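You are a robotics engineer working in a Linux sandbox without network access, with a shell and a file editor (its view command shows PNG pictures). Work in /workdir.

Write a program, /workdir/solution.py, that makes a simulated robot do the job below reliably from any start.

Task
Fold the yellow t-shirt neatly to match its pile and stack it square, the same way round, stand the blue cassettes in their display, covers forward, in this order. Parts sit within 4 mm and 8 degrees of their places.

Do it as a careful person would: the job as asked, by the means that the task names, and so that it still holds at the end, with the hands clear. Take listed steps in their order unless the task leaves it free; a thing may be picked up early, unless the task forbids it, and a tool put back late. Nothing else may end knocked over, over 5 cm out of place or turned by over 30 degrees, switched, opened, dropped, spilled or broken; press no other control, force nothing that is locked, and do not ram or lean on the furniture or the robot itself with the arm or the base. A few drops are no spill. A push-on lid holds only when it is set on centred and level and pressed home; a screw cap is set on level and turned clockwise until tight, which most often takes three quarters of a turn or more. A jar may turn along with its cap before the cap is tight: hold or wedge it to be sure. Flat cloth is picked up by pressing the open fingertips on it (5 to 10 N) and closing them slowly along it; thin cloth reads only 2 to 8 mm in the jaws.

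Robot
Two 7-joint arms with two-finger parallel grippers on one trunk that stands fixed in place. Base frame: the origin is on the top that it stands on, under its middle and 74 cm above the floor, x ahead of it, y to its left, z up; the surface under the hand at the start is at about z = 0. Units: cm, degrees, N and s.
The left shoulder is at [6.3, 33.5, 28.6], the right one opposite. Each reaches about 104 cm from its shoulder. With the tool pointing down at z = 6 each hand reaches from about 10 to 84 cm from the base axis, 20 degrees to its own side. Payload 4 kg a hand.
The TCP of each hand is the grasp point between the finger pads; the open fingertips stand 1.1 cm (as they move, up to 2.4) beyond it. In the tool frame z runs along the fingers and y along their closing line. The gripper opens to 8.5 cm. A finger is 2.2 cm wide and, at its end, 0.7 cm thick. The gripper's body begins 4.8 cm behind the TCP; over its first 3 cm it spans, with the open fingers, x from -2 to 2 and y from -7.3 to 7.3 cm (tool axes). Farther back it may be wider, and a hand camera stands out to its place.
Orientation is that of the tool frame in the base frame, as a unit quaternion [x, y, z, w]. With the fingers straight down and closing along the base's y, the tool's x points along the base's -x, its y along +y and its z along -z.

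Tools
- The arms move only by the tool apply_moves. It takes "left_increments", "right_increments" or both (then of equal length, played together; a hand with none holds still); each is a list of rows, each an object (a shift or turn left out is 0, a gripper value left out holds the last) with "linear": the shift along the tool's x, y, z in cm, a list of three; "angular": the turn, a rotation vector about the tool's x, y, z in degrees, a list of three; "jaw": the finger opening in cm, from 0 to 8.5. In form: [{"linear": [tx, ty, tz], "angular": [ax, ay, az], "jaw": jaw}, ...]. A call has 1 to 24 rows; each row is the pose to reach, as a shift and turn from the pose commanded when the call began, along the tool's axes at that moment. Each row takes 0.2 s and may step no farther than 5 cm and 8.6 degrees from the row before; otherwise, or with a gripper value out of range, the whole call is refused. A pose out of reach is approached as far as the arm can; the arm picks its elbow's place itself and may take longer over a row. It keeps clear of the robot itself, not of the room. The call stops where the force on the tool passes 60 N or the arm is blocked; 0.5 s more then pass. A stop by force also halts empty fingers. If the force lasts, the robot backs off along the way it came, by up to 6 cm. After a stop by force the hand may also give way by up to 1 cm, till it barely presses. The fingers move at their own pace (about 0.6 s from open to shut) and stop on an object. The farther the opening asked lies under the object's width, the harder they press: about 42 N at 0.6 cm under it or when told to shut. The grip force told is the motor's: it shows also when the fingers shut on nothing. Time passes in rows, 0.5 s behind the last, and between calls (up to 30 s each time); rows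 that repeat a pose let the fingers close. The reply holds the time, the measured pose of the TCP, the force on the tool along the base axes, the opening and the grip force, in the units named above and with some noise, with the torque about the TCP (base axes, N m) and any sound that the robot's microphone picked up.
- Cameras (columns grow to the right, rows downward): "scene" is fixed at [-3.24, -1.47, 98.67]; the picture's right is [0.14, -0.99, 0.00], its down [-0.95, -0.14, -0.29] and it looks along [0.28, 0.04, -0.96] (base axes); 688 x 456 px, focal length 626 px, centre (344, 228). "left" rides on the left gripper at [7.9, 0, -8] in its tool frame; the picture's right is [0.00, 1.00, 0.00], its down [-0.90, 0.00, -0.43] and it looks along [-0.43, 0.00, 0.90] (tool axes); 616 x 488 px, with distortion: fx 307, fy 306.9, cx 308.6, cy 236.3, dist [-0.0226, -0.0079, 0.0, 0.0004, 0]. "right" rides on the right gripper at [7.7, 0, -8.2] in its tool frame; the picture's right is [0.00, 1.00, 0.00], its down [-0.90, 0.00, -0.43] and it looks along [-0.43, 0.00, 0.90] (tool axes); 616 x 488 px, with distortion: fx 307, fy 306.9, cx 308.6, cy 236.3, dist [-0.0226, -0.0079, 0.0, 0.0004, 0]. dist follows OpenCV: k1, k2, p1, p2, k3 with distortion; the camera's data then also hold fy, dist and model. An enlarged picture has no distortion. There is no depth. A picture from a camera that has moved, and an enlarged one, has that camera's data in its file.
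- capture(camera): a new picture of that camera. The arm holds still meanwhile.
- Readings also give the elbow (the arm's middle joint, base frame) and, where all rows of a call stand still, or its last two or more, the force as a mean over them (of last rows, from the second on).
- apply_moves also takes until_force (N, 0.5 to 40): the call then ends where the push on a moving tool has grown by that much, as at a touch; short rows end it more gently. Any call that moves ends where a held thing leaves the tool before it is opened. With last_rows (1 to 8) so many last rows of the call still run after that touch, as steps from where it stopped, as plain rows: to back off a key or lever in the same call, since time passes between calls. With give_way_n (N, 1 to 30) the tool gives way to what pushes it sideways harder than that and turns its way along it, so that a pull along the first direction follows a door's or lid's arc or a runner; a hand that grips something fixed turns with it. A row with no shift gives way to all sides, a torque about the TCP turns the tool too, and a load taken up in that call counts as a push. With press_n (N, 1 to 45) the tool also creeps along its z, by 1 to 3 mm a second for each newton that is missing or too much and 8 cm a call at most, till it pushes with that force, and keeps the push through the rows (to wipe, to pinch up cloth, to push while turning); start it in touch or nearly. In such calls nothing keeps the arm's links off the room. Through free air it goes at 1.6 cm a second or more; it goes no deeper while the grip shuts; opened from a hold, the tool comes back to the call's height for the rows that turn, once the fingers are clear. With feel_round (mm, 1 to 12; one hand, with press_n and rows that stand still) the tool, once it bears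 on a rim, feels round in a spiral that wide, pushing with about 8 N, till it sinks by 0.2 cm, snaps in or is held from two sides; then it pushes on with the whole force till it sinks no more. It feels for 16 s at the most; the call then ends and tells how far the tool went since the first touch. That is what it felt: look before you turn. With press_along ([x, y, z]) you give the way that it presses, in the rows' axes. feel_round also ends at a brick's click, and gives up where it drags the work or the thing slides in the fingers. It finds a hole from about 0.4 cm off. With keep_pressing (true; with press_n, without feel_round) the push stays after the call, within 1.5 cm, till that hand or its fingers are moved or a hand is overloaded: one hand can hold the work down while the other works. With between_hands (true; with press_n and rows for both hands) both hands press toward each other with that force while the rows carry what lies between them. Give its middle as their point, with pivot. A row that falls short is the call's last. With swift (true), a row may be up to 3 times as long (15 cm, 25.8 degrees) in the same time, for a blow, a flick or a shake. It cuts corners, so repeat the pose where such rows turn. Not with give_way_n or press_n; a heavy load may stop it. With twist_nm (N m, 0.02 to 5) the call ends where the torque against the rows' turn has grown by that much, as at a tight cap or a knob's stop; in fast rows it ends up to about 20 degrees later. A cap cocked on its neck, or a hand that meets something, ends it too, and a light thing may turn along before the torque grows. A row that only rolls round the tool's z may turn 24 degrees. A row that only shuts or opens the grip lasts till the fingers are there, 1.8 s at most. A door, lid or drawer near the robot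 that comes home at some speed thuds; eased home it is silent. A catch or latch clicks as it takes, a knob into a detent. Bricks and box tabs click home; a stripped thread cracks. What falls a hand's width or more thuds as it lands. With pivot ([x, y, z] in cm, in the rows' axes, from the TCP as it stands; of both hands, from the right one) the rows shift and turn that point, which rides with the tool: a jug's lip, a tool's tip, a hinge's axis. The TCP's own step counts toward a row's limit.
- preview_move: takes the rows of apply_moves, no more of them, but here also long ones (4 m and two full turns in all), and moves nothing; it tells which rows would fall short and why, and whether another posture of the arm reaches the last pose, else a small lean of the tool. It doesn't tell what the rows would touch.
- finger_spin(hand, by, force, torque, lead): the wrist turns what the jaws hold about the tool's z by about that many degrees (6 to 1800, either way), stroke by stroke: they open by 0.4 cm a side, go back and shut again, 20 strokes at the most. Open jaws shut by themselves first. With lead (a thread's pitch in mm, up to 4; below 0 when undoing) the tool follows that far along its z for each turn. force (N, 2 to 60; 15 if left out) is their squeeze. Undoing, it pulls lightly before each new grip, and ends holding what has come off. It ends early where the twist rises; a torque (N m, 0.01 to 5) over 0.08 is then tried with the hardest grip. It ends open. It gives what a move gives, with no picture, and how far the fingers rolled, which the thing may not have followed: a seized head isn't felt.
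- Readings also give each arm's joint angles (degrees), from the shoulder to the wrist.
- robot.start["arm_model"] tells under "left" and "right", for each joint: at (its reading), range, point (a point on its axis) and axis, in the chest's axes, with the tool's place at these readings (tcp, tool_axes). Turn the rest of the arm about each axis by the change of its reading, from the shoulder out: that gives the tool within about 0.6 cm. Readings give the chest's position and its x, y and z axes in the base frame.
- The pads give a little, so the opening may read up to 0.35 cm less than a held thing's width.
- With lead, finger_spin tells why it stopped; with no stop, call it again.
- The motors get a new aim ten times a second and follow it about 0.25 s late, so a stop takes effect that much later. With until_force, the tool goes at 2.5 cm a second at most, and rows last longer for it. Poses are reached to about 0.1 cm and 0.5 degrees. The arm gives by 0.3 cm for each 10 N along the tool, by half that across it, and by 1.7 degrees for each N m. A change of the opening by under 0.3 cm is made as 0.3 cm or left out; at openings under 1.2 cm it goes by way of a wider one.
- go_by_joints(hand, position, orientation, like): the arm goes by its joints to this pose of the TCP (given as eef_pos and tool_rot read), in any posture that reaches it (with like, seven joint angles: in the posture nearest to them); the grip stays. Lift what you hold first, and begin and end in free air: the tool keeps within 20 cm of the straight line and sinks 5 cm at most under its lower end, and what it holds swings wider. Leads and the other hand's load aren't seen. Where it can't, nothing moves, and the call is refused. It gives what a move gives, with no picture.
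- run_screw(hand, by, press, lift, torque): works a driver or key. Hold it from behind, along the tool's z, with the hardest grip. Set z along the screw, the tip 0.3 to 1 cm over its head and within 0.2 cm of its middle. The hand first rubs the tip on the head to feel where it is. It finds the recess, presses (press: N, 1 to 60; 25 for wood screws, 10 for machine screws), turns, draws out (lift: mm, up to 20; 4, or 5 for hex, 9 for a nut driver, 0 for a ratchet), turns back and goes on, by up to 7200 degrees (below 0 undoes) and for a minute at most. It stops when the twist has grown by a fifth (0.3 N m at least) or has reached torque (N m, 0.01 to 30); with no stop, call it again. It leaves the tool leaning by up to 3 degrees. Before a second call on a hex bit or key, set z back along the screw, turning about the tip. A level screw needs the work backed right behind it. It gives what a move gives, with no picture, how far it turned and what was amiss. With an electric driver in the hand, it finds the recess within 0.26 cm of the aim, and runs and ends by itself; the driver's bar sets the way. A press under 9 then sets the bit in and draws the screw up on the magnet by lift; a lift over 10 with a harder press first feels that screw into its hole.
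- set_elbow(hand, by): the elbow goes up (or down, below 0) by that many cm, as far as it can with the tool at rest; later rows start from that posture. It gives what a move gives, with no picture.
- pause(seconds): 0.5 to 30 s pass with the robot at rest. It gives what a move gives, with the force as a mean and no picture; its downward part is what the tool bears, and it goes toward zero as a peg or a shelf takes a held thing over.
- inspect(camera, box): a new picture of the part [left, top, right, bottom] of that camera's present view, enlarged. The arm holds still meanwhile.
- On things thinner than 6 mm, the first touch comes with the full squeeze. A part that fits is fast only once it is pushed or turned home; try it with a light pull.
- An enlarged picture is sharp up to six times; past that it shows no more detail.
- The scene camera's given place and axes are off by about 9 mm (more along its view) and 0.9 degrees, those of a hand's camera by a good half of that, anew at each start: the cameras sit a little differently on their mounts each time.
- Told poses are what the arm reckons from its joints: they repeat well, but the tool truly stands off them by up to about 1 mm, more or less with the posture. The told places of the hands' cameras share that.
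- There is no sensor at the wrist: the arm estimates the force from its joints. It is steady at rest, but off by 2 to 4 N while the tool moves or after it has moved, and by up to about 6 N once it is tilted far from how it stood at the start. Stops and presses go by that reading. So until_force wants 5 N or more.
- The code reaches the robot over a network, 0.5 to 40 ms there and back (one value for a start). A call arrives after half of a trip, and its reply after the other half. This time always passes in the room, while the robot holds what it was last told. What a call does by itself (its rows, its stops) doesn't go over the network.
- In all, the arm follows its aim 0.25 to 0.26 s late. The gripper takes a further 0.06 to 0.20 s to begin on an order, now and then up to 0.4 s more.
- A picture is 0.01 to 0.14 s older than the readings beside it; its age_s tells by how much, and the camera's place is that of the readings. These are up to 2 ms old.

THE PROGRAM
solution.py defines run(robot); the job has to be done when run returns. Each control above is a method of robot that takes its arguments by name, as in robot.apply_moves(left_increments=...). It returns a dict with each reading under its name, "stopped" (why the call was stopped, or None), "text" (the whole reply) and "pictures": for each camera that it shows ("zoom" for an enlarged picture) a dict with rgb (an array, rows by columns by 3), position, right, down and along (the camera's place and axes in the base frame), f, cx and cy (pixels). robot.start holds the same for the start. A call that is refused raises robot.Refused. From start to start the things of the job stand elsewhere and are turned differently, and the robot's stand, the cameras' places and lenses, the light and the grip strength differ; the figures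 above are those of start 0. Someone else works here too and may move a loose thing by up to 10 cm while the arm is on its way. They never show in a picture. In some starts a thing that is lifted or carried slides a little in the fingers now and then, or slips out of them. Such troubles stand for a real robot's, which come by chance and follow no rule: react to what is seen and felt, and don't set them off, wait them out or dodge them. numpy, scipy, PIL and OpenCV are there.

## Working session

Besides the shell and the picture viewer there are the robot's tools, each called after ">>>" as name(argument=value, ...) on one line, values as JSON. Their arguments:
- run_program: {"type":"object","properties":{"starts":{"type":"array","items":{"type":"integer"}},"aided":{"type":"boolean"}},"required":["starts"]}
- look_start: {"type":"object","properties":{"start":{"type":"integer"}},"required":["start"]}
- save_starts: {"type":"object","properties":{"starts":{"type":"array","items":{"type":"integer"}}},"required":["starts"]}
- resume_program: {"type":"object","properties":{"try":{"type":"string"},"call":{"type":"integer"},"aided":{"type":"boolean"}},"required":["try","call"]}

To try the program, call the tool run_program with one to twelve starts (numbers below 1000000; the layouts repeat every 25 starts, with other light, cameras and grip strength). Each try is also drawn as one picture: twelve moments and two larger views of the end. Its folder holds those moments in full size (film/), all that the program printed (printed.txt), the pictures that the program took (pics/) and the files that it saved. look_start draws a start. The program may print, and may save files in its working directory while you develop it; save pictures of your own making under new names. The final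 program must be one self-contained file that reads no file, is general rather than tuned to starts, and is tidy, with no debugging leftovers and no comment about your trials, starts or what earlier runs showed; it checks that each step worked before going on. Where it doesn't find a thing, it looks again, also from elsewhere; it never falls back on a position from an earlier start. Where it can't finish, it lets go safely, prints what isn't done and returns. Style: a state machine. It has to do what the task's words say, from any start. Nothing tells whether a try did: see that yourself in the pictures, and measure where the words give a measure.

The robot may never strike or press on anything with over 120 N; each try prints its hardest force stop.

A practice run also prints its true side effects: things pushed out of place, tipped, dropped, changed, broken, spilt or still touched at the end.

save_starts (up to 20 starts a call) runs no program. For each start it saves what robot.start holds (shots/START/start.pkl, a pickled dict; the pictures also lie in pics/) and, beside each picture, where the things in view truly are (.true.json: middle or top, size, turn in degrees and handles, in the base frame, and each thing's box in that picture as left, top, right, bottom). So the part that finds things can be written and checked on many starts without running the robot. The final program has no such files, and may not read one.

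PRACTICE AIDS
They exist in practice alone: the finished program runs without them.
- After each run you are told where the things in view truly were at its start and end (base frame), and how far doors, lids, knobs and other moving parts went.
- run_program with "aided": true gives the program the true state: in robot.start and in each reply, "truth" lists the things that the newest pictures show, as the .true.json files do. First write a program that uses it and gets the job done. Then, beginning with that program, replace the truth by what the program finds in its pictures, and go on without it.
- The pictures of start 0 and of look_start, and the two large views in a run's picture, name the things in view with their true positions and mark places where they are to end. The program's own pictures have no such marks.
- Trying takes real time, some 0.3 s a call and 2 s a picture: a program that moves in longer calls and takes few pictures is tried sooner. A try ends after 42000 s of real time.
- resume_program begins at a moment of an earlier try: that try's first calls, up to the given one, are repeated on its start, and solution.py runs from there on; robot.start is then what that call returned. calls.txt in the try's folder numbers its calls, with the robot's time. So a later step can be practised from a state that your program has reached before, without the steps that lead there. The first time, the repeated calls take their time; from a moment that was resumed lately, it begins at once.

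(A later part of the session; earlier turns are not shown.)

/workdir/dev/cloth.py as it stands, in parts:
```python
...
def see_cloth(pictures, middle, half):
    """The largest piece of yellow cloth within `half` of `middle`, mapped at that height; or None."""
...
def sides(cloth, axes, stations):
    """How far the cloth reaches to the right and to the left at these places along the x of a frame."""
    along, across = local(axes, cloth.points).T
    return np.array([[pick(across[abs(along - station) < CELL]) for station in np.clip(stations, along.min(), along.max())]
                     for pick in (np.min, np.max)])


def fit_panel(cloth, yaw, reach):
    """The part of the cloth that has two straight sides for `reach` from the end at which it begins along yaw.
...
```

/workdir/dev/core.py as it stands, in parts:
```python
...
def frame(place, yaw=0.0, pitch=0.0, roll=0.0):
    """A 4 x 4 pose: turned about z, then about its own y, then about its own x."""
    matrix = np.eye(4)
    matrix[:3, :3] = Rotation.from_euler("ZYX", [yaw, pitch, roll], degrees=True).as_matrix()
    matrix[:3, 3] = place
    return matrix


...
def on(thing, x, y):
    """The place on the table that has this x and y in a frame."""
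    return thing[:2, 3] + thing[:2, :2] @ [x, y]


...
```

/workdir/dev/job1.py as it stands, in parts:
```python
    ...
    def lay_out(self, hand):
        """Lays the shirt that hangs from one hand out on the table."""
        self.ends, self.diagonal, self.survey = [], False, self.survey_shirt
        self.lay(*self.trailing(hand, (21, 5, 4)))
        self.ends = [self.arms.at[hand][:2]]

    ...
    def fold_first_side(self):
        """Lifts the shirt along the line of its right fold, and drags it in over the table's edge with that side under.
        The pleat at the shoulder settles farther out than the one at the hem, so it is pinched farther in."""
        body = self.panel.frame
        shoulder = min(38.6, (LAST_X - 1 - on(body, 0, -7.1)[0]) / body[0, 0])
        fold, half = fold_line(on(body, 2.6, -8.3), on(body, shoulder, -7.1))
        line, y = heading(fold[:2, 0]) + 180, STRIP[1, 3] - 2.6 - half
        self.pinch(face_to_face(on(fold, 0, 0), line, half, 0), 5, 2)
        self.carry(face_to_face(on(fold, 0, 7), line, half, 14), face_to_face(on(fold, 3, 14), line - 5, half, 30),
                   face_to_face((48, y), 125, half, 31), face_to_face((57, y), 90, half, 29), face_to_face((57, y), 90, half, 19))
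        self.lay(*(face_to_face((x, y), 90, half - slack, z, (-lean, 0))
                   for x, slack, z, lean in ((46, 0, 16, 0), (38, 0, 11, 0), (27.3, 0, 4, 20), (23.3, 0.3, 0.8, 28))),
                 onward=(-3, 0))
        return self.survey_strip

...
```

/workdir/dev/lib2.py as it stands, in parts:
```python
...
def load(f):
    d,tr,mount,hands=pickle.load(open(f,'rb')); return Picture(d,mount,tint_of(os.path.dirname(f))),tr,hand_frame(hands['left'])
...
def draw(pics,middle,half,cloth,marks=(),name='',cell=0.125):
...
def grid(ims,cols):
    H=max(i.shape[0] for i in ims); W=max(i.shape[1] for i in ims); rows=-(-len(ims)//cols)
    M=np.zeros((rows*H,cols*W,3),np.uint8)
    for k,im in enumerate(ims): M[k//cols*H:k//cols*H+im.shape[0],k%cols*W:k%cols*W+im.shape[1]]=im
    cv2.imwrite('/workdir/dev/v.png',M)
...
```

>>> run_program(starts=[72,106,100,101,102,103,104,105,107,108,109,110], aided=true)

```text
start 72: the program ran to its end; ended at 194 s after 74 calls; force stops 0; side effects: none; picture: runs/029_start72/film.png
truly, at the start (base frame, cm): yellow kids t-shirt middle [29.3, 20.9, 3.2], its own corners (two of the hem, then the upper outer ends) [[21.4, 20.5, 0.1], [28.6, 21.4, 0.1], [34.2, 11.1, 0.1], [23.8, 28.6, 0.1]], the middle of its top edge [37.7, 18.7, 0.5], 20% lying open; stepped cassette stand middle [22.8, -19.5, 4.4], turned 88.0 degrees; blue album cassette middle [39.5, -26.7, 4.4], turned 177.0 degrees; blue album cassette middle [39.7, -22.3, 4.4], turned 179.0 degrees; blue album cassette middle [39.8, -17.9, 4.4], turned 178.0 degrees; blue album cassette middle [39.9, -13.5, 4.4], turned 177.0 degrees; white tape board middle [30.0, -19.8, 0.5], turned 88.0 degrees; pink polishing cloth middle [13.8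, -53.6, 1.8], its own corners [[14.8, -64.8, 0.1], [13.1, -55.4, 0.1], [4.8, -47.8, 0.1], [23.6, -52.1, 0.1]], 32% lying open
truly, at the end (base frame, cm): yellow kids t-shirt middle [31.0, 13.6, 0.8], its own corners (two of the hem, then the upper outer ends) [[33.8, 36.2, 0.2], [27.8, 36.6, 0.3], [38.5, 3.3, 0.1], [27.5, 1.2, 0.5]], the middle of its top edge [30.7, -6.2, 0.2], 49% lying open; stepped cassette stand middle [22.8, -19.5, 4.4], turned 88.0 degrees; blue album cassette middle [39.5, -26.7, 4.4], turned 177.0 degrees; blue album cassette middle [39.7, -22.3, 4.4], turned 179.0 degrees; blue album cassette middle [39.8, -17.9, 4.4], turned 178.0 degrees; blue album cassette middle [39.9, -13.5, 4.4], turned 177.0 degrees; white tape board middle [30.0, -19.8, 0.5], turned 88.0 degrees; folded yellow t-shirt middle [23.8, 55.7, 4.0], turned 96.0 degrees; folded yellow t-shirt middle [22.6, 54.9, 1.9], turned 93.0 degrees; black shirt board middle [23.3, 55.2, 0.5], turned 95.0 degrees
killed in fold_second_side

start 106: the program ran to its end; ended at 196 s after 81 calls; force stops 0; side effects: kids tee is still touched; picture: runs/029_start106/film.png
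truly, at the start (base frame, cm): yellow kids t-shirt middle [28.7, 19.1, 3.2], its own corners (two of the hem, then the upper outer ends) [[36.6, 19.5, 0.1], [29.4, 18.6, 0.1], [23.8, 28.9, 0.1], [34.2, 11.4, 0.1]], the middle of its top edge [20.3, 21.3, 0.5], 20% lying open; stepped cassette stand middle [23.8, -19.1, 4.4], turned 91.0 degrees; blue album cassette middle [40.9, -25.4, 4.4], turned 180.0 degrees; blue album cassette middle [40.8, -21.0, 4.4], turned -178.0 degrees; blue album cassette middle [40.7, -16.6, 4.4], turned -179.0 degrees; blue album cassette middle [40.6, -12.2, 4.4], turned 180.0 degrees; white tape board middle [31.0, -18.9, 0.5], turned 91.0 degrees
truly, at the end (base frame, cm): yellow kids t-shirt middle [24.4, 4.0, 8.2], its own corners (two of the hem, then the upper outer ends) [[22.2, 7.7, 10.0], [19.5, -1.0, 27.8], [30.5, 7.4, 1.0], [37.9, 11.2, 0.7]], the middle of its top edge [23.8, 13.4, 1.3], 20% lying open; stepped cassette stand middle [23.8, -19.1, 4.4], turned 91.0 degrees; blue album cassette middle [40.9, -25.4, 4.4], turned 180.0 degrees; blue album cassette middle [40.8, -21.0, 4.4], turned -178.0 degrees; blue album cassette middle [40.7, -16.6, 4.4], turned -179.0 degrees; blue album cassette middle [40.6, -12.2, 4.4], turned 180.0 degrees; white tape board middle [31.0, -18.9, 0.5], turned 91.0 degrees; folded yellow t-shirt middle [26.4, 53.8, 1.9], turned 102.0 degrees; black shirt board middle [27.0, 54.5, 0.5], turned 103.0 degrees; folded yellow t-shirt middle [27.4, 55.1, 4.0], turned 104.0 degrees
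killed in open_shirt

start 100: the program ran to its end; ended at 208 s after 74 calls; force stops 0; side effects: kids tee is still touched; picture: runs/029_start100/film.png
truly, at the start (base frame, cm): yellow kids t-shirt middle [29.3, 20.9, 3.2], its own corners (two of the hem, then the upper outer ends) [[21.4, 20.5, 0.1], [28.6, 21.4, 0.1], [34.2, 11.1, 0.1], [23.8, 28.6, 0.1]], the middle of its top edge [37.7, 18.7, 0.5], 20% lying open; stepped cassette stand middle [24.7, -18.5, 4.4], turned 89.0 degrees; blue album cassette middle [41.7, -25.3, 4.4], turned 178.0 degrees; blue album cassette middle [41.7, -20.9, 4.4], turned -180.0 degrees; blue album cassette middle [41.8, -16.5, 4.4], turned 179.0 degrees; blue album cassette middle [41.8, -12.1, 4.4], turned 178.0 degrees; white tape board middle [31.9, -18.6, 0.5], turned 89.0 degrees
truly, at the end (base frame, cm): yellow kids t-shirt middle [30.5, 14.5, 0.8], its own corners (two of the hem, then the upper outer ends) [[32.5, 34.2, 0.2], [27.9, 33.9, 0.2], [37.6, 5.7, 0.1], [27.5, 5.4, 0.5]], the middle of its top edge [30.8, -2.9, 0.2], 42% lying open; stepped cassette stand middle [24.7, -18.5, 4.4], turned 89.0 degrees; blue album cassette middle [41.7, -20.9, 4.4], turned -180.0 degrees; blue album cassette middle [41.8, -16.5, 4.4], turned 179.0 degrees; blue album cassette middle [41.8, -12.1, 4.4], turned 178.0 degrees; white tape board middle [31.9, -18.6, 0.5], turned 89.0 degrees; folded yellow t-shirt middle [28.6, 55.1, 1.9], turned 81.0 degrees; black shirt board middle [29.0, 54.4, 0.5], turned 83.0 degrees; folded yellow t-shirt middle [29.6, 54.8, 4.0], turned 84.0 degrees
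killed in stack_shirt

start 101: the program ran to its end; ended at 203 s after 77 calls; force stops 0; side effects: kids tee is still touched; picture: runs/029_start101/film.png
truly, at the start (base frame, cm): yellow kids t-shirt middle [28.7, 19.1, 3.2], its own corners (two of the hem, then the upper outer ends) [[36.6, 19.5, 0.1], [29.4, 18.6, 0.1], [23.8, 28.9, 0.1], [34.2, 11.4, 0.1]], the middle of its top edge [20.3, 21.3, 0.5], 20% lying open; stepped cassette stand middle [23.4, -19.7, 4.4], turned 87.0 degrees; blue album cassette middle [40.1, -27.1, 4.4], turned 176.0 degrees; blue album cassette middle [40.3, -22.7, 4.4], turned 178.0 degrees; blue album cassette middle [40.5, -18.3, 4.4], turned 177.0 degrees; blue album cassette middle [40.7, -13.9, 4.4], turned 176.0 degrees; white tape board middle [30.6, -20.0, 0.5], turned 87.0 degrees
truly, at the end (base frame, cm): yellow kids t-shirt middle [32.8, 14.2, 0.4], its own corners (two of the hem, then the upper outer ends) [[7.8, 25.4, 0.8], [12.6, -2.2, 0.8], [48.0, -4.3, 1.7], [38.9, 37.0, 0.7]], the middle of its top edge [52.8, 16.5, -0.7], 88% lying open; stepped cassette stand middle [23.4, -19.7, 4.4], turned 87.0 degrees; blue album cassette middle [40.1, -27.1, 4.4], turned 176.0 degrees; blue album cassette middle [40.3, -22.7, 4.4], turned 178.0 degrees; blue album cassette middle [40.5, -18.3, 4.4], turned 177.0 degrees; blue album cassette middle [40.7, -13.9, 4.4], turned 176.0 degrees; white tape board middle [30.6, -20.0, 0.5], turned 87.0 degrees
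killed in fold_first_side

start 102: the program ran to its end; ended at 207 s after 80 calls; force stops 0; side effects: kids tee is still touched; picture: runs/029_start102/film.png
truly, at the start (base frame, cm): yellow kids t-shirt middle [28.7, 19.1, 3.2], its own corners (two of the hem, then the upper outer ends) [[36.6, 19.5, 0.1], [29.4, 18.6, 0.1], [23.8, 28.9, 0.1], [34.2, 11.4, 0.1]], the middle of its top edge [20.3, 21.3, 0.5], 20% lying open; stepped cassette stand middle [22.1, -19.0, 4.4], turned 88.0 degrees; blue album cassette middle [38.9, -26.1, 4.4], turned 177.0 degrees; blue album cassette middle [39.0, -21.7, 4.4], turned 179.0 degrees; blue album cassette middle [39.1, -17.3, 4.4], turned 178.0 degrees; blue album cassette middle [39.3, -12.9, 4.4], turned 177.0 degrees; white tape board middle [29.3, -19.2, 0.5], turned 88.0 degrees; pink polishing cloth middle [13.8, -53.6, 1.8], its own corners [[14.8, -64.8, 0.1], [13.1, -55.4, 0.1], [4.8, -47.8, 0.1], [23.6, -52.1, 0.1]], 32% lying open
truly, at the end (base frame, cm): yellow kids t-shirt middle [32.0, 13.6, 0.5], its own corners (two of the hem, then the upper outer ends) [[7.2, 24.7, 0.2], [12.1, -1.8, 0.7], [47.8, -2.7, 0.2], [39.3, 34.5, 0.9]], the middle of its top edge [52.3, 15.7, -0.2], 84% lying open; stepped cassette stand middle [22.1, -19.0, 4.4], turned 88.0 degrees; blue album cassette middle [38.9, -26.1, 4.4], turned 177.0 degrees; blue album cassette middle [39.0, -21.7, 4.4], turned 179.0 degrees; blue album cassette middle [39.1, -17.3, 4.4], turned 178.0 degrees; blue album cassette middle [39.3, -12.9, 4.4], turned 177.0 degrees; white tape board middle [29.3, -19.2, 0.5], turned 88.0 degrees
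killed in fold_first_side

start 103: the program ran to its end; ended at 192 s after 75 calls; force stops 0; side effects: kids tee is still touched; picture: runs/029_start103/film.png
truly, at the start (base frame, cm): yellow kids t-shirt middle [28.7, 19.1, 3.2], its own corners (two of the hem, then the upper outer ends) [[36.6, 19.5, 0.1], [29.4, 18.6, 0.1], [23.8, 28.9, 0.1], [34.2, 11.4, 0.1]], the middle of its top edge [20.3, 21.3, 0.5], 20% lying open; stepped cassette stand middle [22.2, -21.4, 4.4], turned 95.0 degrees; blue album cassette middle [39.6, -26.6, 4.4], turned -176.0 degrees; blue album cassette middle [39.3, -22.2, 4.4], turned -174.0 degrees; blue album cassette middle [38.9, -17.9, 4.4], turned -175.0 degrees; blue album cassette middle [38.5, -13.5, 4.4], turned -176.0 degrees; white tape board middle [29.3, -20.9, 0.5], turned 95.0 degrees
truly, at the end (base frame, cm): yellow kids t-shirt middle [32.1, 14.1, 0.7], its own corners (two of the hem, then the upper outer ends) [[39.2, 36.8, 0.9], [26.5, 36.8, 0.1], [37.1, 3.2, 1.2], [49.2, 2.6, 0.8]], the middle of its top edge [29.1, -5.5, 0.2], 63% lying open; stepped cassette stand middle [22.2, -21.4, 4.4], turned 95.0 degrees; blue album cassette middle [39.6, -26.6, 4.4], turned -176.0 degrees; blue album cassette middle [39.3, -22.2, 4.4], turned -174.0 degrees; blue album cassette middle [38.9, -17.9, 4.4], turned -175.0 degrees; blue album cassette middle [38.5, -13.5, 4.4], turned -176.0 degrees; folded yellow t-shirt middle [30.0, 51.9, 1.9], turned 94.0 degrees; black shirt board middle [30.7, 52.3, 0.5], turned 96.0 degrees; folded yellow t-shirt middle [31.1, 52.8, 4.0], turned 97.0 degrees; white tape board middle [29.3, -20.9, 0.5], turned 95.0 degrees
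killed in fold_second_side

start 104: the program ran to its end; ended at 203 s after 77 calls; force stops 0; side effects: kids tee is still touched; picture: runs/029_start104/film.png
truly, at the start (base frame, cm): yellow kids t-shirt middle [29.3, 20.9, 3.2], its own corners (two of the hem, then the upper outer ends) [[21.4, 20.5, 0.1], [28.6, 21.4, 0.1], [34.2, 11.1, 0.1], [23.8, 28.6, 0.1]], the middle of its top edge [37.7, 18.7, 0.5], 20% lying open; stepped cassette stand middle [24.0, -21.0, 4.4], turned 94.0 degrees; blue album cassette middle [41.4, -26.5, 4.4], turned -177.0 degrees; blue album cassette middle [41.1, -22.1, 4.4], turned -175.0 degrees; blue album cassette middle [40.8, -17.8, 4.4], turned -176.0 degrees; blue album cassette middle [40.6, -13.4, 4.4], turned -177.0 degrees
truly, at the end (base frame, cm): yellow kids t-shirt middle [30.4, 14.1, 0.8], its own corners (two of the hem, then the upper outer ends) [[37.9, 33.2, 0.2], [28.1, 32.8, 0.2], [36.3, 7.1, 0.2], [27.0, 6.0, 0.5]], the middle of its top edge [30.0, -3.3, 0.2], 43% lying open; stepped cassette stand middle [24.0, -21.0, 4.4], turned 94.0 degrees; blue album cassette middle [40.8, -17.8, 4.4], turned -176.0 degrees; blue album cassette middle [40.6, -13.4, 4.4], turned -177.0 degrees; white tape board middle [31.2, -20.6, 0.5], turned 94.0 degrees; folded yellow t-shirt middle [25.1, 55.5, 1.9], turned 92.0 degrees; black shirt board middle [25.8, 55.7, 0.5], turned 93.0 degrees; folded yellow t-shirt middle [26.3, 56.2, 4.0], turned 95.0 degrees
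killed in stack_shirt

start 105: the program ran to its end; ended at 189 s after 76 calls; force stops 0; side effects: kids tee is still touched; picture: runs/029_start105/film.png
truly, at the start (base frame, cm): yellow kids t-shirt middle [29.3, 20.9, 3.2], its own corners (two of the hem, then the upper outer ends) [[21.4, 20.5, 0.1], [28.6, 21.4, 0.1], [34.2, 11.1, 0.1], [23.8, 28.6, 0.1]], the middle of its top edge [37.7, 18.7, 0.5], 20% lying open; stepped cassette stand middle [22.4, -20.0, 4.4], turned 89.0 degrees; blue album cassette middle [39.3, -26.8, 4.4], turned 178.0 degrees; blue album cassette middle [39.4, -22.4, 4.4], turned -180.0 degrees; blue album cassette middle [39.5, -18.0, 4.4], turned 179.0 degrees; blue album cassette middle [39.5, -13.6, 4.4], turned 178.0 degrees; white tape board middle [29.6, -20.1, 0.5], turned 89.0 degrees
truly, at the end (base frame, cm): yellow kids t-shirt middle [30.2, 13.7, 0.9], its own corners (two of the hem, then the upper outer ends) [[33.7, 32.8, 0.3], [27.6, 32.7, 0.2], [35.7, 6.8, 0.4], [28.1, 4.6, 0.6]], the middle of its top edge [30.1, -3.9, 0.2], 42% lying open; stepped cassette stand middle [22.4, -20.0, 4.4], turned 89.0 degrees; blue album cassette middle [39.3, -26.8, 4.4], turned 178.0 degrees; blue album cassette middle [39.4, -22.4, 4.4], turned -180.0 degrees; blue album cassette middle [39.5, -18.0, 4.4], turned 179.0 degrees; blue album cassette middle [39.5, -13.6, 4.4], turned 178.0 degrees; white tape board middle [29.6, -20.1, 0.5], turned 89.0 degrees; folded yellow t-shirt middle [30.9, 55.3, 1.9], turned 111.0 degrees; black shirt board middle [31.3, 55.4, 0.5], turned 112.0 degrees; folded yellow t-shirt middle [31.6, 56.0, 4.0], turned 114.0 degrees
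killed in stack_shirt

start 107: the program ran to its end; ended at 178 s after 65 calls; force stops 0; side effects: kids tee is still touched; picture: runs/029_start107/film.png
truly, at the start (base frame, cm): yellow kids t-shirt middle [28.7, 19.1, 3.2], its own corners (two of the hem, then the upper outer ends) [[36.6, 19.5, 0.1], [29.4, 18.6, 0.1], [23.8, 28.9, 0.1], [34.2, 11.4, 0.1]], the middle of its top edge [20.3, 21.3, 0.5], 20% lying open; stepped cassette stand middle [22.2, -20.0, 4.4], turned 98.0 degrees; blue album cassette middle [39.9, -24.2, 4.4], turned -173.0 degrees; blue album cassette middle [39.3, -19.8, 4.4], turned -171.0 degrees; blue album cassette middle [38.7, -15.5, 4.4], turned -172.0 degrees; blue album cassette middle [38.1, -11.1, 4.4], turned -173.0 degrees; white tape board middle [29.3, -19.0, 0.5], turned 98.0 degrees
truly, at the end (base frame, cm): yellow kids t-shirt middle [29.8, 12.2, 0.6], its own corners (two of the hem, then the upper outer ends) [[5.4, 19.0, 2.1], [11.3, 0.6, 1.4], [45.2, -1.6, 1.9], [35.7, 28.6, 0.7]], the middle of its top edge [49.3, 15.1, 0.2], 79% lying open; stepped cassette stand middle [22.2, -20.0, 4.4], turned 98.0 degrees; blue album cassette middle [39.9, -24.2, 4.4], turned -173.0 degrees; blue album cassette middle [39.3, -19.8, 4.4], turned -171.0 degrees; blue album cassette middle [38.7, -15.5, 4.4], turned -172.0 degrees; blue album cassette middle [38.1, -11.1, 4.4], turned -173.0 degrees; white tape board middle [29.3, -19.0, 0.5], turned 98.0 degrees
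killed in fold_first_side

start 108: the program ran to its end; ended at 189 s after 73 calls; force stops 0; side effects: kids tee is still touched; picture: runs/029_start108/film.png
truly, at the start (base frame, cm): yellow kids t-shirt middle [29.3, 20.9, 3.2], its own corners (two of the hem, then the upper outer ends) [[21.4, 20.5, 0.1], [28.6, 21.4, 0.1], [34.2, 11.1, 0.1], [23.8, 28.6, 0.1]], the middle of its top edge [37.7, 18.7, 0.5], 20% lying open; stepped cassette stand middle [20.3, -18.9, 4.4], turned 87.0 degrees; blue album cassette middle [36.9, -26.4, 4.4], turned 176.0 degrees; blue album cassette middle [37.1, -22.0, 4.4], turned 178.0 degrees; blue album cassette middle [37.4, -17.6, 4.4], turned 177.0 degrees; blue album cassette middle [37.6, -13.2, 4.4], turned 176.0 degrees; white tape board middle [27.5, -19.3, 0.5], turned 87.0 degrees
truly, at the end (base frame, cm): yellow kids t-shirt middle [32.7, 13.6, 0.7], its own corners (two of the hem, then the upper outer ends) [[42.6, 36.2, 1.1], [28.2, 36.5, 0.2], [35.9, 2.9, 0.3], [50.8, 0.9, 0.4]], the middle of its top edge [29.9, -6.0, 0.2], 66% lying open; stepped cassette stand middle [20.3, -18.9, 4.4], turned 87.0 degrees; blue album cassette middle [36.9, -26.4, 4.4], turned 176.0 degrees; blue album cassette middle [37.1, -22.0, 4.4], turned 178.0 degrees; blue album cassette middle [37.4, -17.6, 4.4], turned 177.0 degrees; blue album cassette middle [37.6, -13.2, 4.4], turned 176.0 degrees; white tape board middle [27.5, -19.3, 0.5], turned 87.0 degrees; folded yellow t-shirt middle [30.1, 57.6, 1.9], turned 86.0 degrees; black shirt board middle [30.6, 57.4, 0.5], turned 88.0 degrees; folded yellow t-shirt middle [31.1, 57.8, 4.0], turned 89.0 degrees
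killed in fold_second_side

start 109: the program ran to its end; ended at 195 s after 79 calls; force stops 0; side effects: kids tee is still touched; picture: runs/029_start109/film.png
truly, at the start (base frame, cm): yellow kids t-shirt middle [29.3, 20.9, 3.2], its own corners (two of the hem, then the upper outer ends) [[21.4, 20.5, 0.1], [28.6, 21.4, 0.1], [34.2, 11.1, 0.1], [23.8, 28.6, 0.1]], the middle of its top edge [37.7, 18.7, 0.5], 20% lying open; stepped cassette stand middle [22.0, -20.1, 4.4], turned 89.0 degrees; blue album cassette middle [38.9, -27.0, 4.4], turned 178.0 degrees; blue album cassette middle [39.0, -22.6, 4.4], turned -180.0 degrees; blue album cassette middle [39.1, -18.2, 4.4], turned 179.0 degrees; blue album cassette middle [39.1, -13.8, 4.4], turned 178.0 degrees; white tape board middle [29.2, -20.2, 0.5], turned 89.0 degrees
truly, at the end (base frame, cm): yellow kids t-shirt middle [30.8, 15.0, 0.8], its own corners (two of the hem, then the upper outer ends) [[32.5, 34.7, 0.2], [28.2, 34.3, 0.2], [38.4, 7.4, 0.1], [25.0, 6.1, 0.5]], the middle of its top edge [30.2, -2.7, 0.2], 42% lying open; stepped cassette stand middle [22.0, -20.1, 4.4], turned 89.0 degrees; blue album cassette middle [38.9, -27.0, 4.4], turned 178.0 degrees; blue album cassette middle [39.0, -22.6, 4.4], turned -180.0 degrees; blue album cassette middle [39.1, -18.2, 4.4], turned 179.0 degrees; blue album cassette middle [39.1, -13.8, 4.4], turned 178.0 degrees; white tape board middle [29.2, -20.2, 0.5], turned 89.0 degrees; folded yellow t-shirt middle [23.2, 56.7, 1.9], turned 96.0 degrees; black shirt board middle [23.9, 57.3, 0.5], turned 97.0 degrees; folded yellow t-shirt middle [24.3, 57.8, 4.0], turned 99.0 degrees
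killed in stack_shirt

start 110: the program ran to its end; ended at 189 s after 67 calls; force stops 0; side effects: none; picture: runs/029_start110/film.png
truly, at the start (base frame, cm): yellow kids t-shirt middle [28.7, 19.1, 3.2], its own corners (two of the hem, then the upper outer ends) [[36.6, 19.5, 0.1], [29.4, 18.6, 0.1], [23.8, 28.9, 0.1], [34.2, 11.4, 0.1]], the middle of its top edge [20.3, 21.3, 0.5], 20% lying open; stepped cassette stand middle [23.3, -19.5, 4.4], turned 92.0 degrees; blue album cassette middle [40.5, -25.5, 4.4], turned -179.0 degrees; blue album cassette middle [40.3, -21.1, 4.4], turned -177.0 degrees; blue album cassette middle [40.2, -16.7, 4.4], turned -178.0 degrees; blue album cassette middle [40.0, -12.3, 4.4], turned -179.0 degrees; white tape board middle [30.4, -19.2, 0.5], turned 92.0 degrees
truly, at the end (base frame, cm): yellow kids t-shirt middle [31.6, 14.3, 0.9], its own corners (two of the hem, then the upper outer ends) [[34.3, 37.1, 0.2], [27.5, 36.2, 0.2], [40.5, 4.1, 0.6], [27.4, 5.2, 1.0]], the middle of its top edge [31.6, -5.0, 0.2], 45% lying open; stepped cassette stand middle [23.3, -19.5, 4.4], turned 92.0 degrees; blue album cassette middle [40.5, -25.5, 4.4], turned -179.0 degrees; blue album cassette middle [40.3, -21.1, 4.4], turned -177.0 degrees; blue album cassette middle [40.2, -16.7, 4.4], turned -178.0 degrees; blue album cassette middle [40.0, -12.3, 4.4], turned -179.0 degrees; white tape board middle [30.4, -19.2, 0.5], turned 92.0 degrees; folded yellow t-shirt middle [33.5, 56.7, 4.0], turned 83.0 degrees; folded yellow t-shirt middle [32.5, 57.1, 1.9], turned 80.0 degrees; black shirt board middle [32.9, 56.3, 0.5], turned 82.0 degrees
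killed in fold_second_side
```

```bash
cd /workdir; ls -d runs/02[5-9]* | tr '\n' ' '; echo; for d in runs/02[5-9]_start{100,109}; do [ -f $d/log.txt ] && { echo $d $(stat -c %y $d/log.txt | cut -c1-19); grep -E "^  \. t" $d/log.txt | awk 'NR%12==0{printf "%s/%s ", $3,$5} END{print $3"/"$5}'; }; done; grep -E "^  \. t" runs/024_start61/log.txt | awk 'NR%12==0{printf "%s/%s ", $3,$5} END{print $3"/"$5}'
```

```text
runs/029_start100 runs/029_start101 runs/029_start102 runs/029_start103 runs/029_start104 runs/029_start105 runs/029_start106 runs/029_start107 runs/029_start108 runs/029_start109 runs/029_start110 runs/029_start72 
runs/029_start100 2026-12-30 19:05:27
46.9/179 88.4/2159 148.5/4276 194.6/6120 208.2/6798
runs/029_start109 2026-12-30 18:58:17
46.2/187 91.1/2381 132.5/3358 175.9/5231 195.2/6309
46.1/140 91.3/1316 140.8/2337 178.1/2997 234.4/4014 258.3/4115 281.1/4213 304.3/4308 326.6/4396 328.7/4402
```

```bash
cd /workdir/dev; for s in 72 105 108 106 100 103 109 102 101 104 107 110; do echo "== $s $(head -1 ../runs/029_start$s/log.txt | cut -c1-110)"; grep -E "^(calibr|body|strip|stack|layers|TROUBLE|span|hem)" ../runs/029_start$s/log.txt | grep -v "^layers 1 4 .0.[2-4][0-9]*.$" | tail -n +4 | cut -c1-170; done; for s in 100 104 105 109; do tail -4 ../runs/029_start$s/log.txt | cut -c1-220; done
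```

```text
== 72 V {'half': 4.5, 'lean': 32, 'left': 6, 'shift': 0.4, 'ends': (2.6, 39), 'hem': 0.7, 'taut': 0, 'whole': 1}
layers 1 4 [0.0]
layers 1 4.8 [0.32]
span 46.67125450598291 True
body [ 16.95  26.47 -21.23] [25.45 35.26  3.31] 9.760000000000002
hem 2.0
layers 1 4 [0.23, 0.32]
body [10.21 10.53  9.04] [31.52 43.67  0.43] 49.32000000000001
layers 2 5 [0.43, 0.36]
strip [ 33.79  36.4  -91.43] [24.04 43.64  0.4   0.8   7.43] [24.11 -3.82] [[-12.5, -11.9, -11.6, -12.0, -12.6], [12.1, 11.9, 11.6, 19.2, 13.8]]
layers 2 5 [0.4, 0.43]
== 105 V {'half': 4.5, 'lean': 32, 'left': 6, 'shift': 0.4, 'ends': (2.6, 39), 'hem': 0.7, 'taut': 0}
span 48.6 False
body [ 19.19  22.98 -12.81] [28.01 33.63  7.32] 6.800000000000002
hem 2.8
layers 1 4 [0.24, 0.28]
body [10.07 10.66  7.68] [30.98 43.4   0.25] 35.32000000000001
layers 2 5 [0.4, 0.4]
strip [ 33.38  36.05 -91.43] [24.01 43.48  0.6   0.82  7.25] [23.66 -2.17] [[-12.5, -11.9, -11.0, -12.2, -12.8], [12.3, 11.9, 11.6, 19.2, 13.2]]
layers 2 5 [0.36, 0.4]
strip [ 30.71  35.95 -92.07] [17.11 43.93  1.11  0.26  0.82] [23.83  1.03] [[-8.4, -8.7, -8.5, -8.0, -7.3], [9.0, 8.5, 8.1, 8.5, 9.1]]
== 108 V {'half': 4.0, 'lean': 32, 'left': 9, 'shift': 0.4, 'ends': (2.6, 39), 'hem': 0.7, 'taut': 0}
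span 48.6 False
body [ 19.56  23.28 -16.66] [28.95 33.39 16.53] 14.760000000000003
hem 1.6
layers 1 4 [0.23, 0.21]
body [10.82 11.29 10.3 ] [31.08 43.58  0.22] 50.96000000000001
layers 2 5 [0.32, 0.39]
strip [ 33.87  36.54 -93.24] [24.66 43.58  0.22  0.32  7.65] [24.32 -2.95] [[-12.3, -12.2, -11.9, -11.7, -11.9], [12.3, 12.2, 12.2, 20.0, 13.5]]
layers 2 5 [0.16, 0.39]
== 106 V {'half': 5.2, 'lean': 28, 'left': 4, 'shift': 0.3, 'ends': (2.6, 39), 'hem': 0.7, 'taut': 0}
span 48.6 False
body [ 19.49  24.78 -26.41] [25.41 32.49 16.61] 0.56
hem 2.3
layers 1 4 [0.36, 0.24]
body [ 8.77 10.74 12.18] [31.57 44.26  0.54] 49.80000000000001
layers 2 5 [0.0, 0.44]
layers 2 5.8 [0.32, 0.44]
strip [ 32.45  36.2  -86.42] [23.45 43.35  0.5   2.58  6.94] [24.76 -4.83] [[-12.1, -11.6, -12.1, -13.1, -14.3], [11.8, 11.6, 11.0, 17.8, 13.6]]
== 100 V {'half': 5.2, 'lean': 28, 'left': 4, 'shift': 0.3, 'ends': (2.6, 39), 'hem': 0.7, 'taut': 0.4}
span 48.6 False
body [ 19.36  23.42 -12.07] [27.4  33.18  3.43] 12.680000000000003
hem 1.6
layers 1 4 [0.44, 0.21]
body [ 9.9  10.77  9.67] [31.38 43.46  0.46] 48.84000000000001
layers 2 5 [0.36, 0.36]
strip [ 32.54  37.17 -88.93] [24.3  43.77  0.56  1.15  7.08] [24.39 -4.01] [[-12.6, -12.0, -12.0, -12.5, -13.1], [12.2, 11.8, 11.6, 18.9, 13.7]]
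layers 2 5 [0.4, 0.36]
strip [ 30.4  37.6 -90. ] [16.6 44.8  0.6  0.3  0.7] [25. -0.] [[-8.6, -8.2, -8.0, -8.2, -8.2], [8.4, 8.2, 8.2, 8.4, 8.8]]
== 103 V {'half': 4.5, 'lean': 32, 'left': 6, 'shift': 0.4, 'ends': (2.6, 39), 'hem': 0.7, 'taut': 0.4}
span 46.946926536622584 True
body [ 22.94  25.44 -16.03] [24.95 31.98 20.01] 2.1600000000000006
hem 2.8
layers 1 4 [0.32, 0.32]
body [ 8.62 10.91  9.57] [31.96 44.05  0.28] 49.24000000000001
layers 2 5 [0.16, 0.35]
layers 2 5.8 [0.56, 0.35]
strip [ 31.1   37.01 -87.16] [23.53 43.63  0.69  0.98  7.52] [24.89 -4.71] [[-12.3, -11.3, -11.6, -12.3, -12.4], [11.8, 11.7, 11.6, 18.7, 13.6]]
layers 2 5 [0.19, 0.35]
== 109 V {'half': 4.0, 'lean': 32, 'left': 9, 'shift': 0.4, 'ends': (2.6, 39), 'hem': 0.7, 'taut': 0.4}
layers 1 4 [0.51]
span 48.6 False
body [ 19.24  23.93 -18.23] [28.39 33.82 19.02] 12.120000000000003
hem 2.1
layers 1 4 [0.32, 0.32]
body [10.37 10.84  8.49] [31.64 43.11  0.27] 43.400000000000006
layers 2 5 [0.36, 0.44]
strip [ 32.1   37.76 -88.23] [23.74 43.74  0.45  1.5   7.8 ] [23.76 -4.  ] [[-12.2, -11.7, -12.0, -12.5, -13.1], [12.2, 11.7, 11.2, 18.9, 13.3]]
layers 2 5 [0.4, 0.44]
strip [ 30.53  38.15 -89.36] [16.84 44.81  0.37  0.19  0.09] [24.5   0.17] [[-8.6, -8.3, -8.4, -8.1, -8.0], [8.4, 8.3, 8.0, 8.3, 8.4]]
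== 102 V {'half': 5.2, 'lean': 28, 'left': 4, 'shift': 0.3, 'ends': (2.6, 39), 'hem': 0.7, 'taut': 0.4, 'cuffs': 1}
span 45.17898681432928 True
body [ 23.03  25.41 -19.24] [25.78 32.58 21.39] 0.0
hem 2.9
layers 1 4 [0.36, 0.6]
body [ 7.88 11.13 10.7 ] [31.56 44.39  0.29] 42.28000000000001
layers 1 4 [0.24, 0.36]
span 44.333573749303994 True
body [ 19.95  23.45 -18.03] [31.09 32.52 24.72] 15.440000000000003
hem 3.2
layers 1 4 [0.28, 0.32]
body [ 9.66 11.05  8.31] [31.45 43.62  0.16] 39.440000000000005
== 101 V {'half': 5.2, 'lean': 28, 'left': 4, 'shift': 0.3, 'ends': (4.5, 37.5), 'hem': 0.5, 'taut': 0}
layers 1 4 [0.56]
span 48.266753562696316 False
body [ 23.99  27.54 -16.04] [23.72 31.03 18.68] 0.0
hem 3.6
layers 1 4 [0.81, 0.31]
body [10.24 11.12  9.04] [31.1  41.37  0.53] 38.00000000000001
layers 1 4 [0.81, 0.53]
span 42.16452487553915 True
body [ 20.77  23.69 -15.43] [33.69 32.86 24.26] 13.360000000000003
hem 3.4
layers 1 4 [0.31, 0.19]
body [10.2  11.4   9.15] [31.65 43.97  0.23] 44.52000000000001
== 104 V {'half': 4.5, 'lean': 32, 'left': 6, 'shift': 0.4, 'ends': (4.5, 37.5), 'hem': 0.5, 'taut': 0}
span 48.6 False
body [ 18.61  23.44 -16.81] [28.22 33.76  8.24] 11.120000000000003
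hem 2.5
layers 1 4 [0.24, 0.37]
body [ 9.98 11.53  8.31] [31.4  44.    0.18] 52.64000000000001
layers 2 5 [0.37, 0.44]
strip [ 32.48  36.45 -90.72] [24.12 44.06  0.27  0.74  8.68] [24.17 -4.  ] [[-12.0, -11.9, -12.0, -12.3, -12.6], [12.0, 11.9, 11.8, 20.3, 14.0]]
layers 2 5 [0.37, 0.44]
strip [ 31.18  36.05 -92.07] [17.09 44.05  0.69  0.48  1.32] [24.25  0.11] [[-8.9, -8.8, -8.4, -8.0, -8.0], [9.1, 8.7, 8.0, 8.4, 8.6]]
== 107 V {'half': 4.5, 'lean': 32, 'left': 6, 'shift': 0.4, 'ends': (4.5, 37.5), 'hem': 0.5, 'taut': 0}
span 48.172988361078566 False
body [ 24.02  27.03 -26.28] [21.32 31.67 16.44] 0.0
hem 4.5
layers 1 4 [0.36, 0.28]
span 28.6 False
body [ 7.09 10.69  9.46] [31.72 44.19  0.53] 45.84000000000001
layers 2 5 [0.2, 0.44]
layers 2 5.8 [0.28, 0.44]
== 110 V {'half': 4.0, 'lean': 32, 'left': 9, 'shift': 0.4, 'ends': (4.5, 37.5), 'hem': 0.5, 'taut': 0}
layers 1 4 [0.72]
span 48.6 False
body [ 23.16  26.38 -17.43] [23.89 31.23 18.24] 0.08000000000000002
hem 3.3
layers 1 4 [0.87, 0.81]
body [10.09 11.91  7.76] [31.65 42.46  0.29] 44.24000000000001
layers 2 5 [0.36, 0.39]
strip [ 32.47  36.4  -87.14] [24.19 42.59  0.65  2.32  6.83] [23.88 -4.64] [[-12.6, -11.9, -12.2, -13.5, -14.4], [12.4, 12.0, 11.2, 18.5, 11.3]]
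layers 2 5 [0.36, 0.36]
  . t 194.6 real 6120 l [22.9, 55.0, 39.8, 0.0, 8.0, -0.3] w8.53 e[-11, 54, 61]  
  pic 22_stack_shirt
  . t 198.5 real 6158 l [24.9, 15.1, 1.0, 0.0, -0.1, 0.5] w7.03 e[20, 18, 65] r [35.4, 14.9, 0.9, -0.4, -28.1, 0.1] w7.03 e[38, -11, 44]  
  . t 208.2 real 6798 l [25.0, 15.1, 0.5, 0.2, 0.2, 0.5] w0.71 e[21, 18, 65] r [35.1, 15.0, 0.9, -0.4, -28.4, 0.3] w0.76 e[38, -11, 44]  
  . t 189.1 real 6164 l [19.8, 56.3, 40.3, 0.0, 8.1, -0.0] w8.53 e[-12, 57, 58]  
  pic 23_stack_shirt
  . t 193.1 real 6197 l [25.5, 14.4, 1.3, -2.3, 2.3, -0.2] w7.04 e[20, 18, 66] r [34.4, 14.1, 1.1, -2.1, -32.0, 0.7] w7.04 e[39, -12, 43]  
  . t 202.6 real 6756 l [25.6, 14.3, 0.5, -2.1, 2.2, 0.1] w0.71 e[20, 17, 65] r [34.0, 14.2, 0.9, -2.1, -32.1, 1.2] w0.88 e[39, -12, 43]  
  pic 22_stack_shirt
  . t 178.3 real 5369 l [25.0, 14.5, 1.3, -2.4, 1.1, -0.0] w7.04 e[19, 18, 66] r [34.0, 14.1, 1.1, -2.1, -32.0, 1.1] w7.0 e[36, -9, 45]  
  . t 188.0 real 6292 l [25.1, 14.4, 0.5, -2.1, 1.0, 0.1] w0.76 e[20, 17, 65] r [33.6, 14.2, 0.9, -2.0, -32.3, 0.9] w0.72 e[36, -9, 45]  
  . t 188.9 real 6367 l [24.9, 14.5, 1.0, -2.1, 1.0, 0.1] w0.76 e[20, 17, 65] r [33.9, 14.0, 1.0, -1.9, -32.0, 1.2] w0.72 e[36, -9, 45]  
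  . t 180.5 real 5253 l [17.5, 57.9, 40.0, 0.5, 7.6, 0.0] w8.51 e[-3, 31, 70]  
  pic 24_stack_shirt
  . t 184.9 real 5289 l [26.3, 15.4, 0.9, 0.8, 1.8, -0.1] w6.99 e[25, 22, 65] r [34.4, 15.5, 0.9, 0.4, -32.2, -0.2] w6.99 e[38, -9, 42]  
  . t 195.2 real 6309 l [26.4, 15.4, 0.5, 0.6, 1.8, 0.0] w0.84 e[25, 22, 65] r [34.2, 15.5, 1.0, 0.7, -31.8, -0.3] w0.87 e[38, -9, 42]  
```

```bash
cd /workdir/dev; cat > t51.py <<'E'
from lib2 import *
ims=[]
for a in sys.argv[1:]:
    d='../runs/'+a.replace(':','_start'); fs=sorted(glob.glob(d+'/*.pk*')); k=[i for i,f in enumerate(fs) if 'fold_first_side_scene' in f][-1]
    pre=[f for f in fs[k-3:k] if 'survey_shirt' in f]; post=[f for f in fs[k+1:k+2] if 'survey_strip' in f]
    P=[load(f)[0] for f in pre]; c=see_cloth(P,(29,16,.4),(34,56)); B=fit_panel(c,10,21)
    sh=min(38.6,(48.3-on(B.frame,0,-7.1)[0])/B.frame[0,0])
    ims.append(draw(P,(31,14,.4),(26,25),None,[on(B.frame,2.6,-8.3),on(B.frame,sh,-7.1)],a,0.14))
    P=[load(f)[0] for f in post]
    ims.append(draw(P,(35,14,.4),(20,25),None,[],a,0.14))
    print(a,round(sh,1),sides(c,B.frame,[3,12,22,28,32,38]).round(1).tolist())
grid(ims,4)
E
python3 t51.py 029:106 029:110 024:60 024:69 029:108 029:109; grep -A4 "STATE fold_first" ../runs/029_start106/log.txt | cut -c1-200
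```

```text
029:106 38.6 [[-15.3, -15.7, -15.8, -21.2, -23.7, -19.2], [15.2, 15.7, 15.8, 18.4, 19.1, 16.9]]
029:110 37.6 [[-15.5, -15.7, -15.8, -22.3, -24.9, -16.2], [15.7, 15.8, 15.9, 22.5, 23.0, 13.3]]
024:60 38.6 [[-15.3, -15.7, -15.8, -21.3, -24.1, -18.8], [15.6, 15.8, 15.9, 21.7, 23.0, 16.9]]
024:69 38.6 [[-14.1, -14.9, -15.4, -16.4, -17.9, -18.9], [14.8, 14.9, 15.4, 17.8, 18.4, 15.6]]
029:108 36.8 [[-15.5, -15.3, -15.7, -21.5, -24.2, -16.9], [15.4, 15.6, 15.4, 17.6, 19.3, 15.8]]
029:109 37.3 [[-15.5, -15.8, -15.7, -19.2, -23.4, -16.4], [15.7, 15.8, 15.9, 18.4, 19.3, 15.1]]
STATE fold_first_side
  . t 133.3 real 3635 l [13.0, 3.2, 1.5, 13.9, -0.4, 0.1] w5.04 e[19, 14, 64] r [48.0, 12.1, 1.4, 194.3, -0.1, -0.2] w5.04 e[45, -19, 37]  
  . t 142.2 real 4117 l [13.0, 3.1, 0.1, 13.9, -0.1, -0.0] w0.0 e[19, 12, 63] r [48.1, 12.2, 0.2, 194.3, 0.2, -0.1] w0.48 e[45, -19, 36]  
  . t 143.1 real 4169 l [13.1, 3.3, 1.0, 14.4, -0.1, -0.0] w0.0 e[19, 13, 64] r [47.9, 11.8, 0.7, 194.3, -0.2, -0.0] w0.44 e[45, -19, 37]  
layers 2 5 [0.0, 0.44]
```

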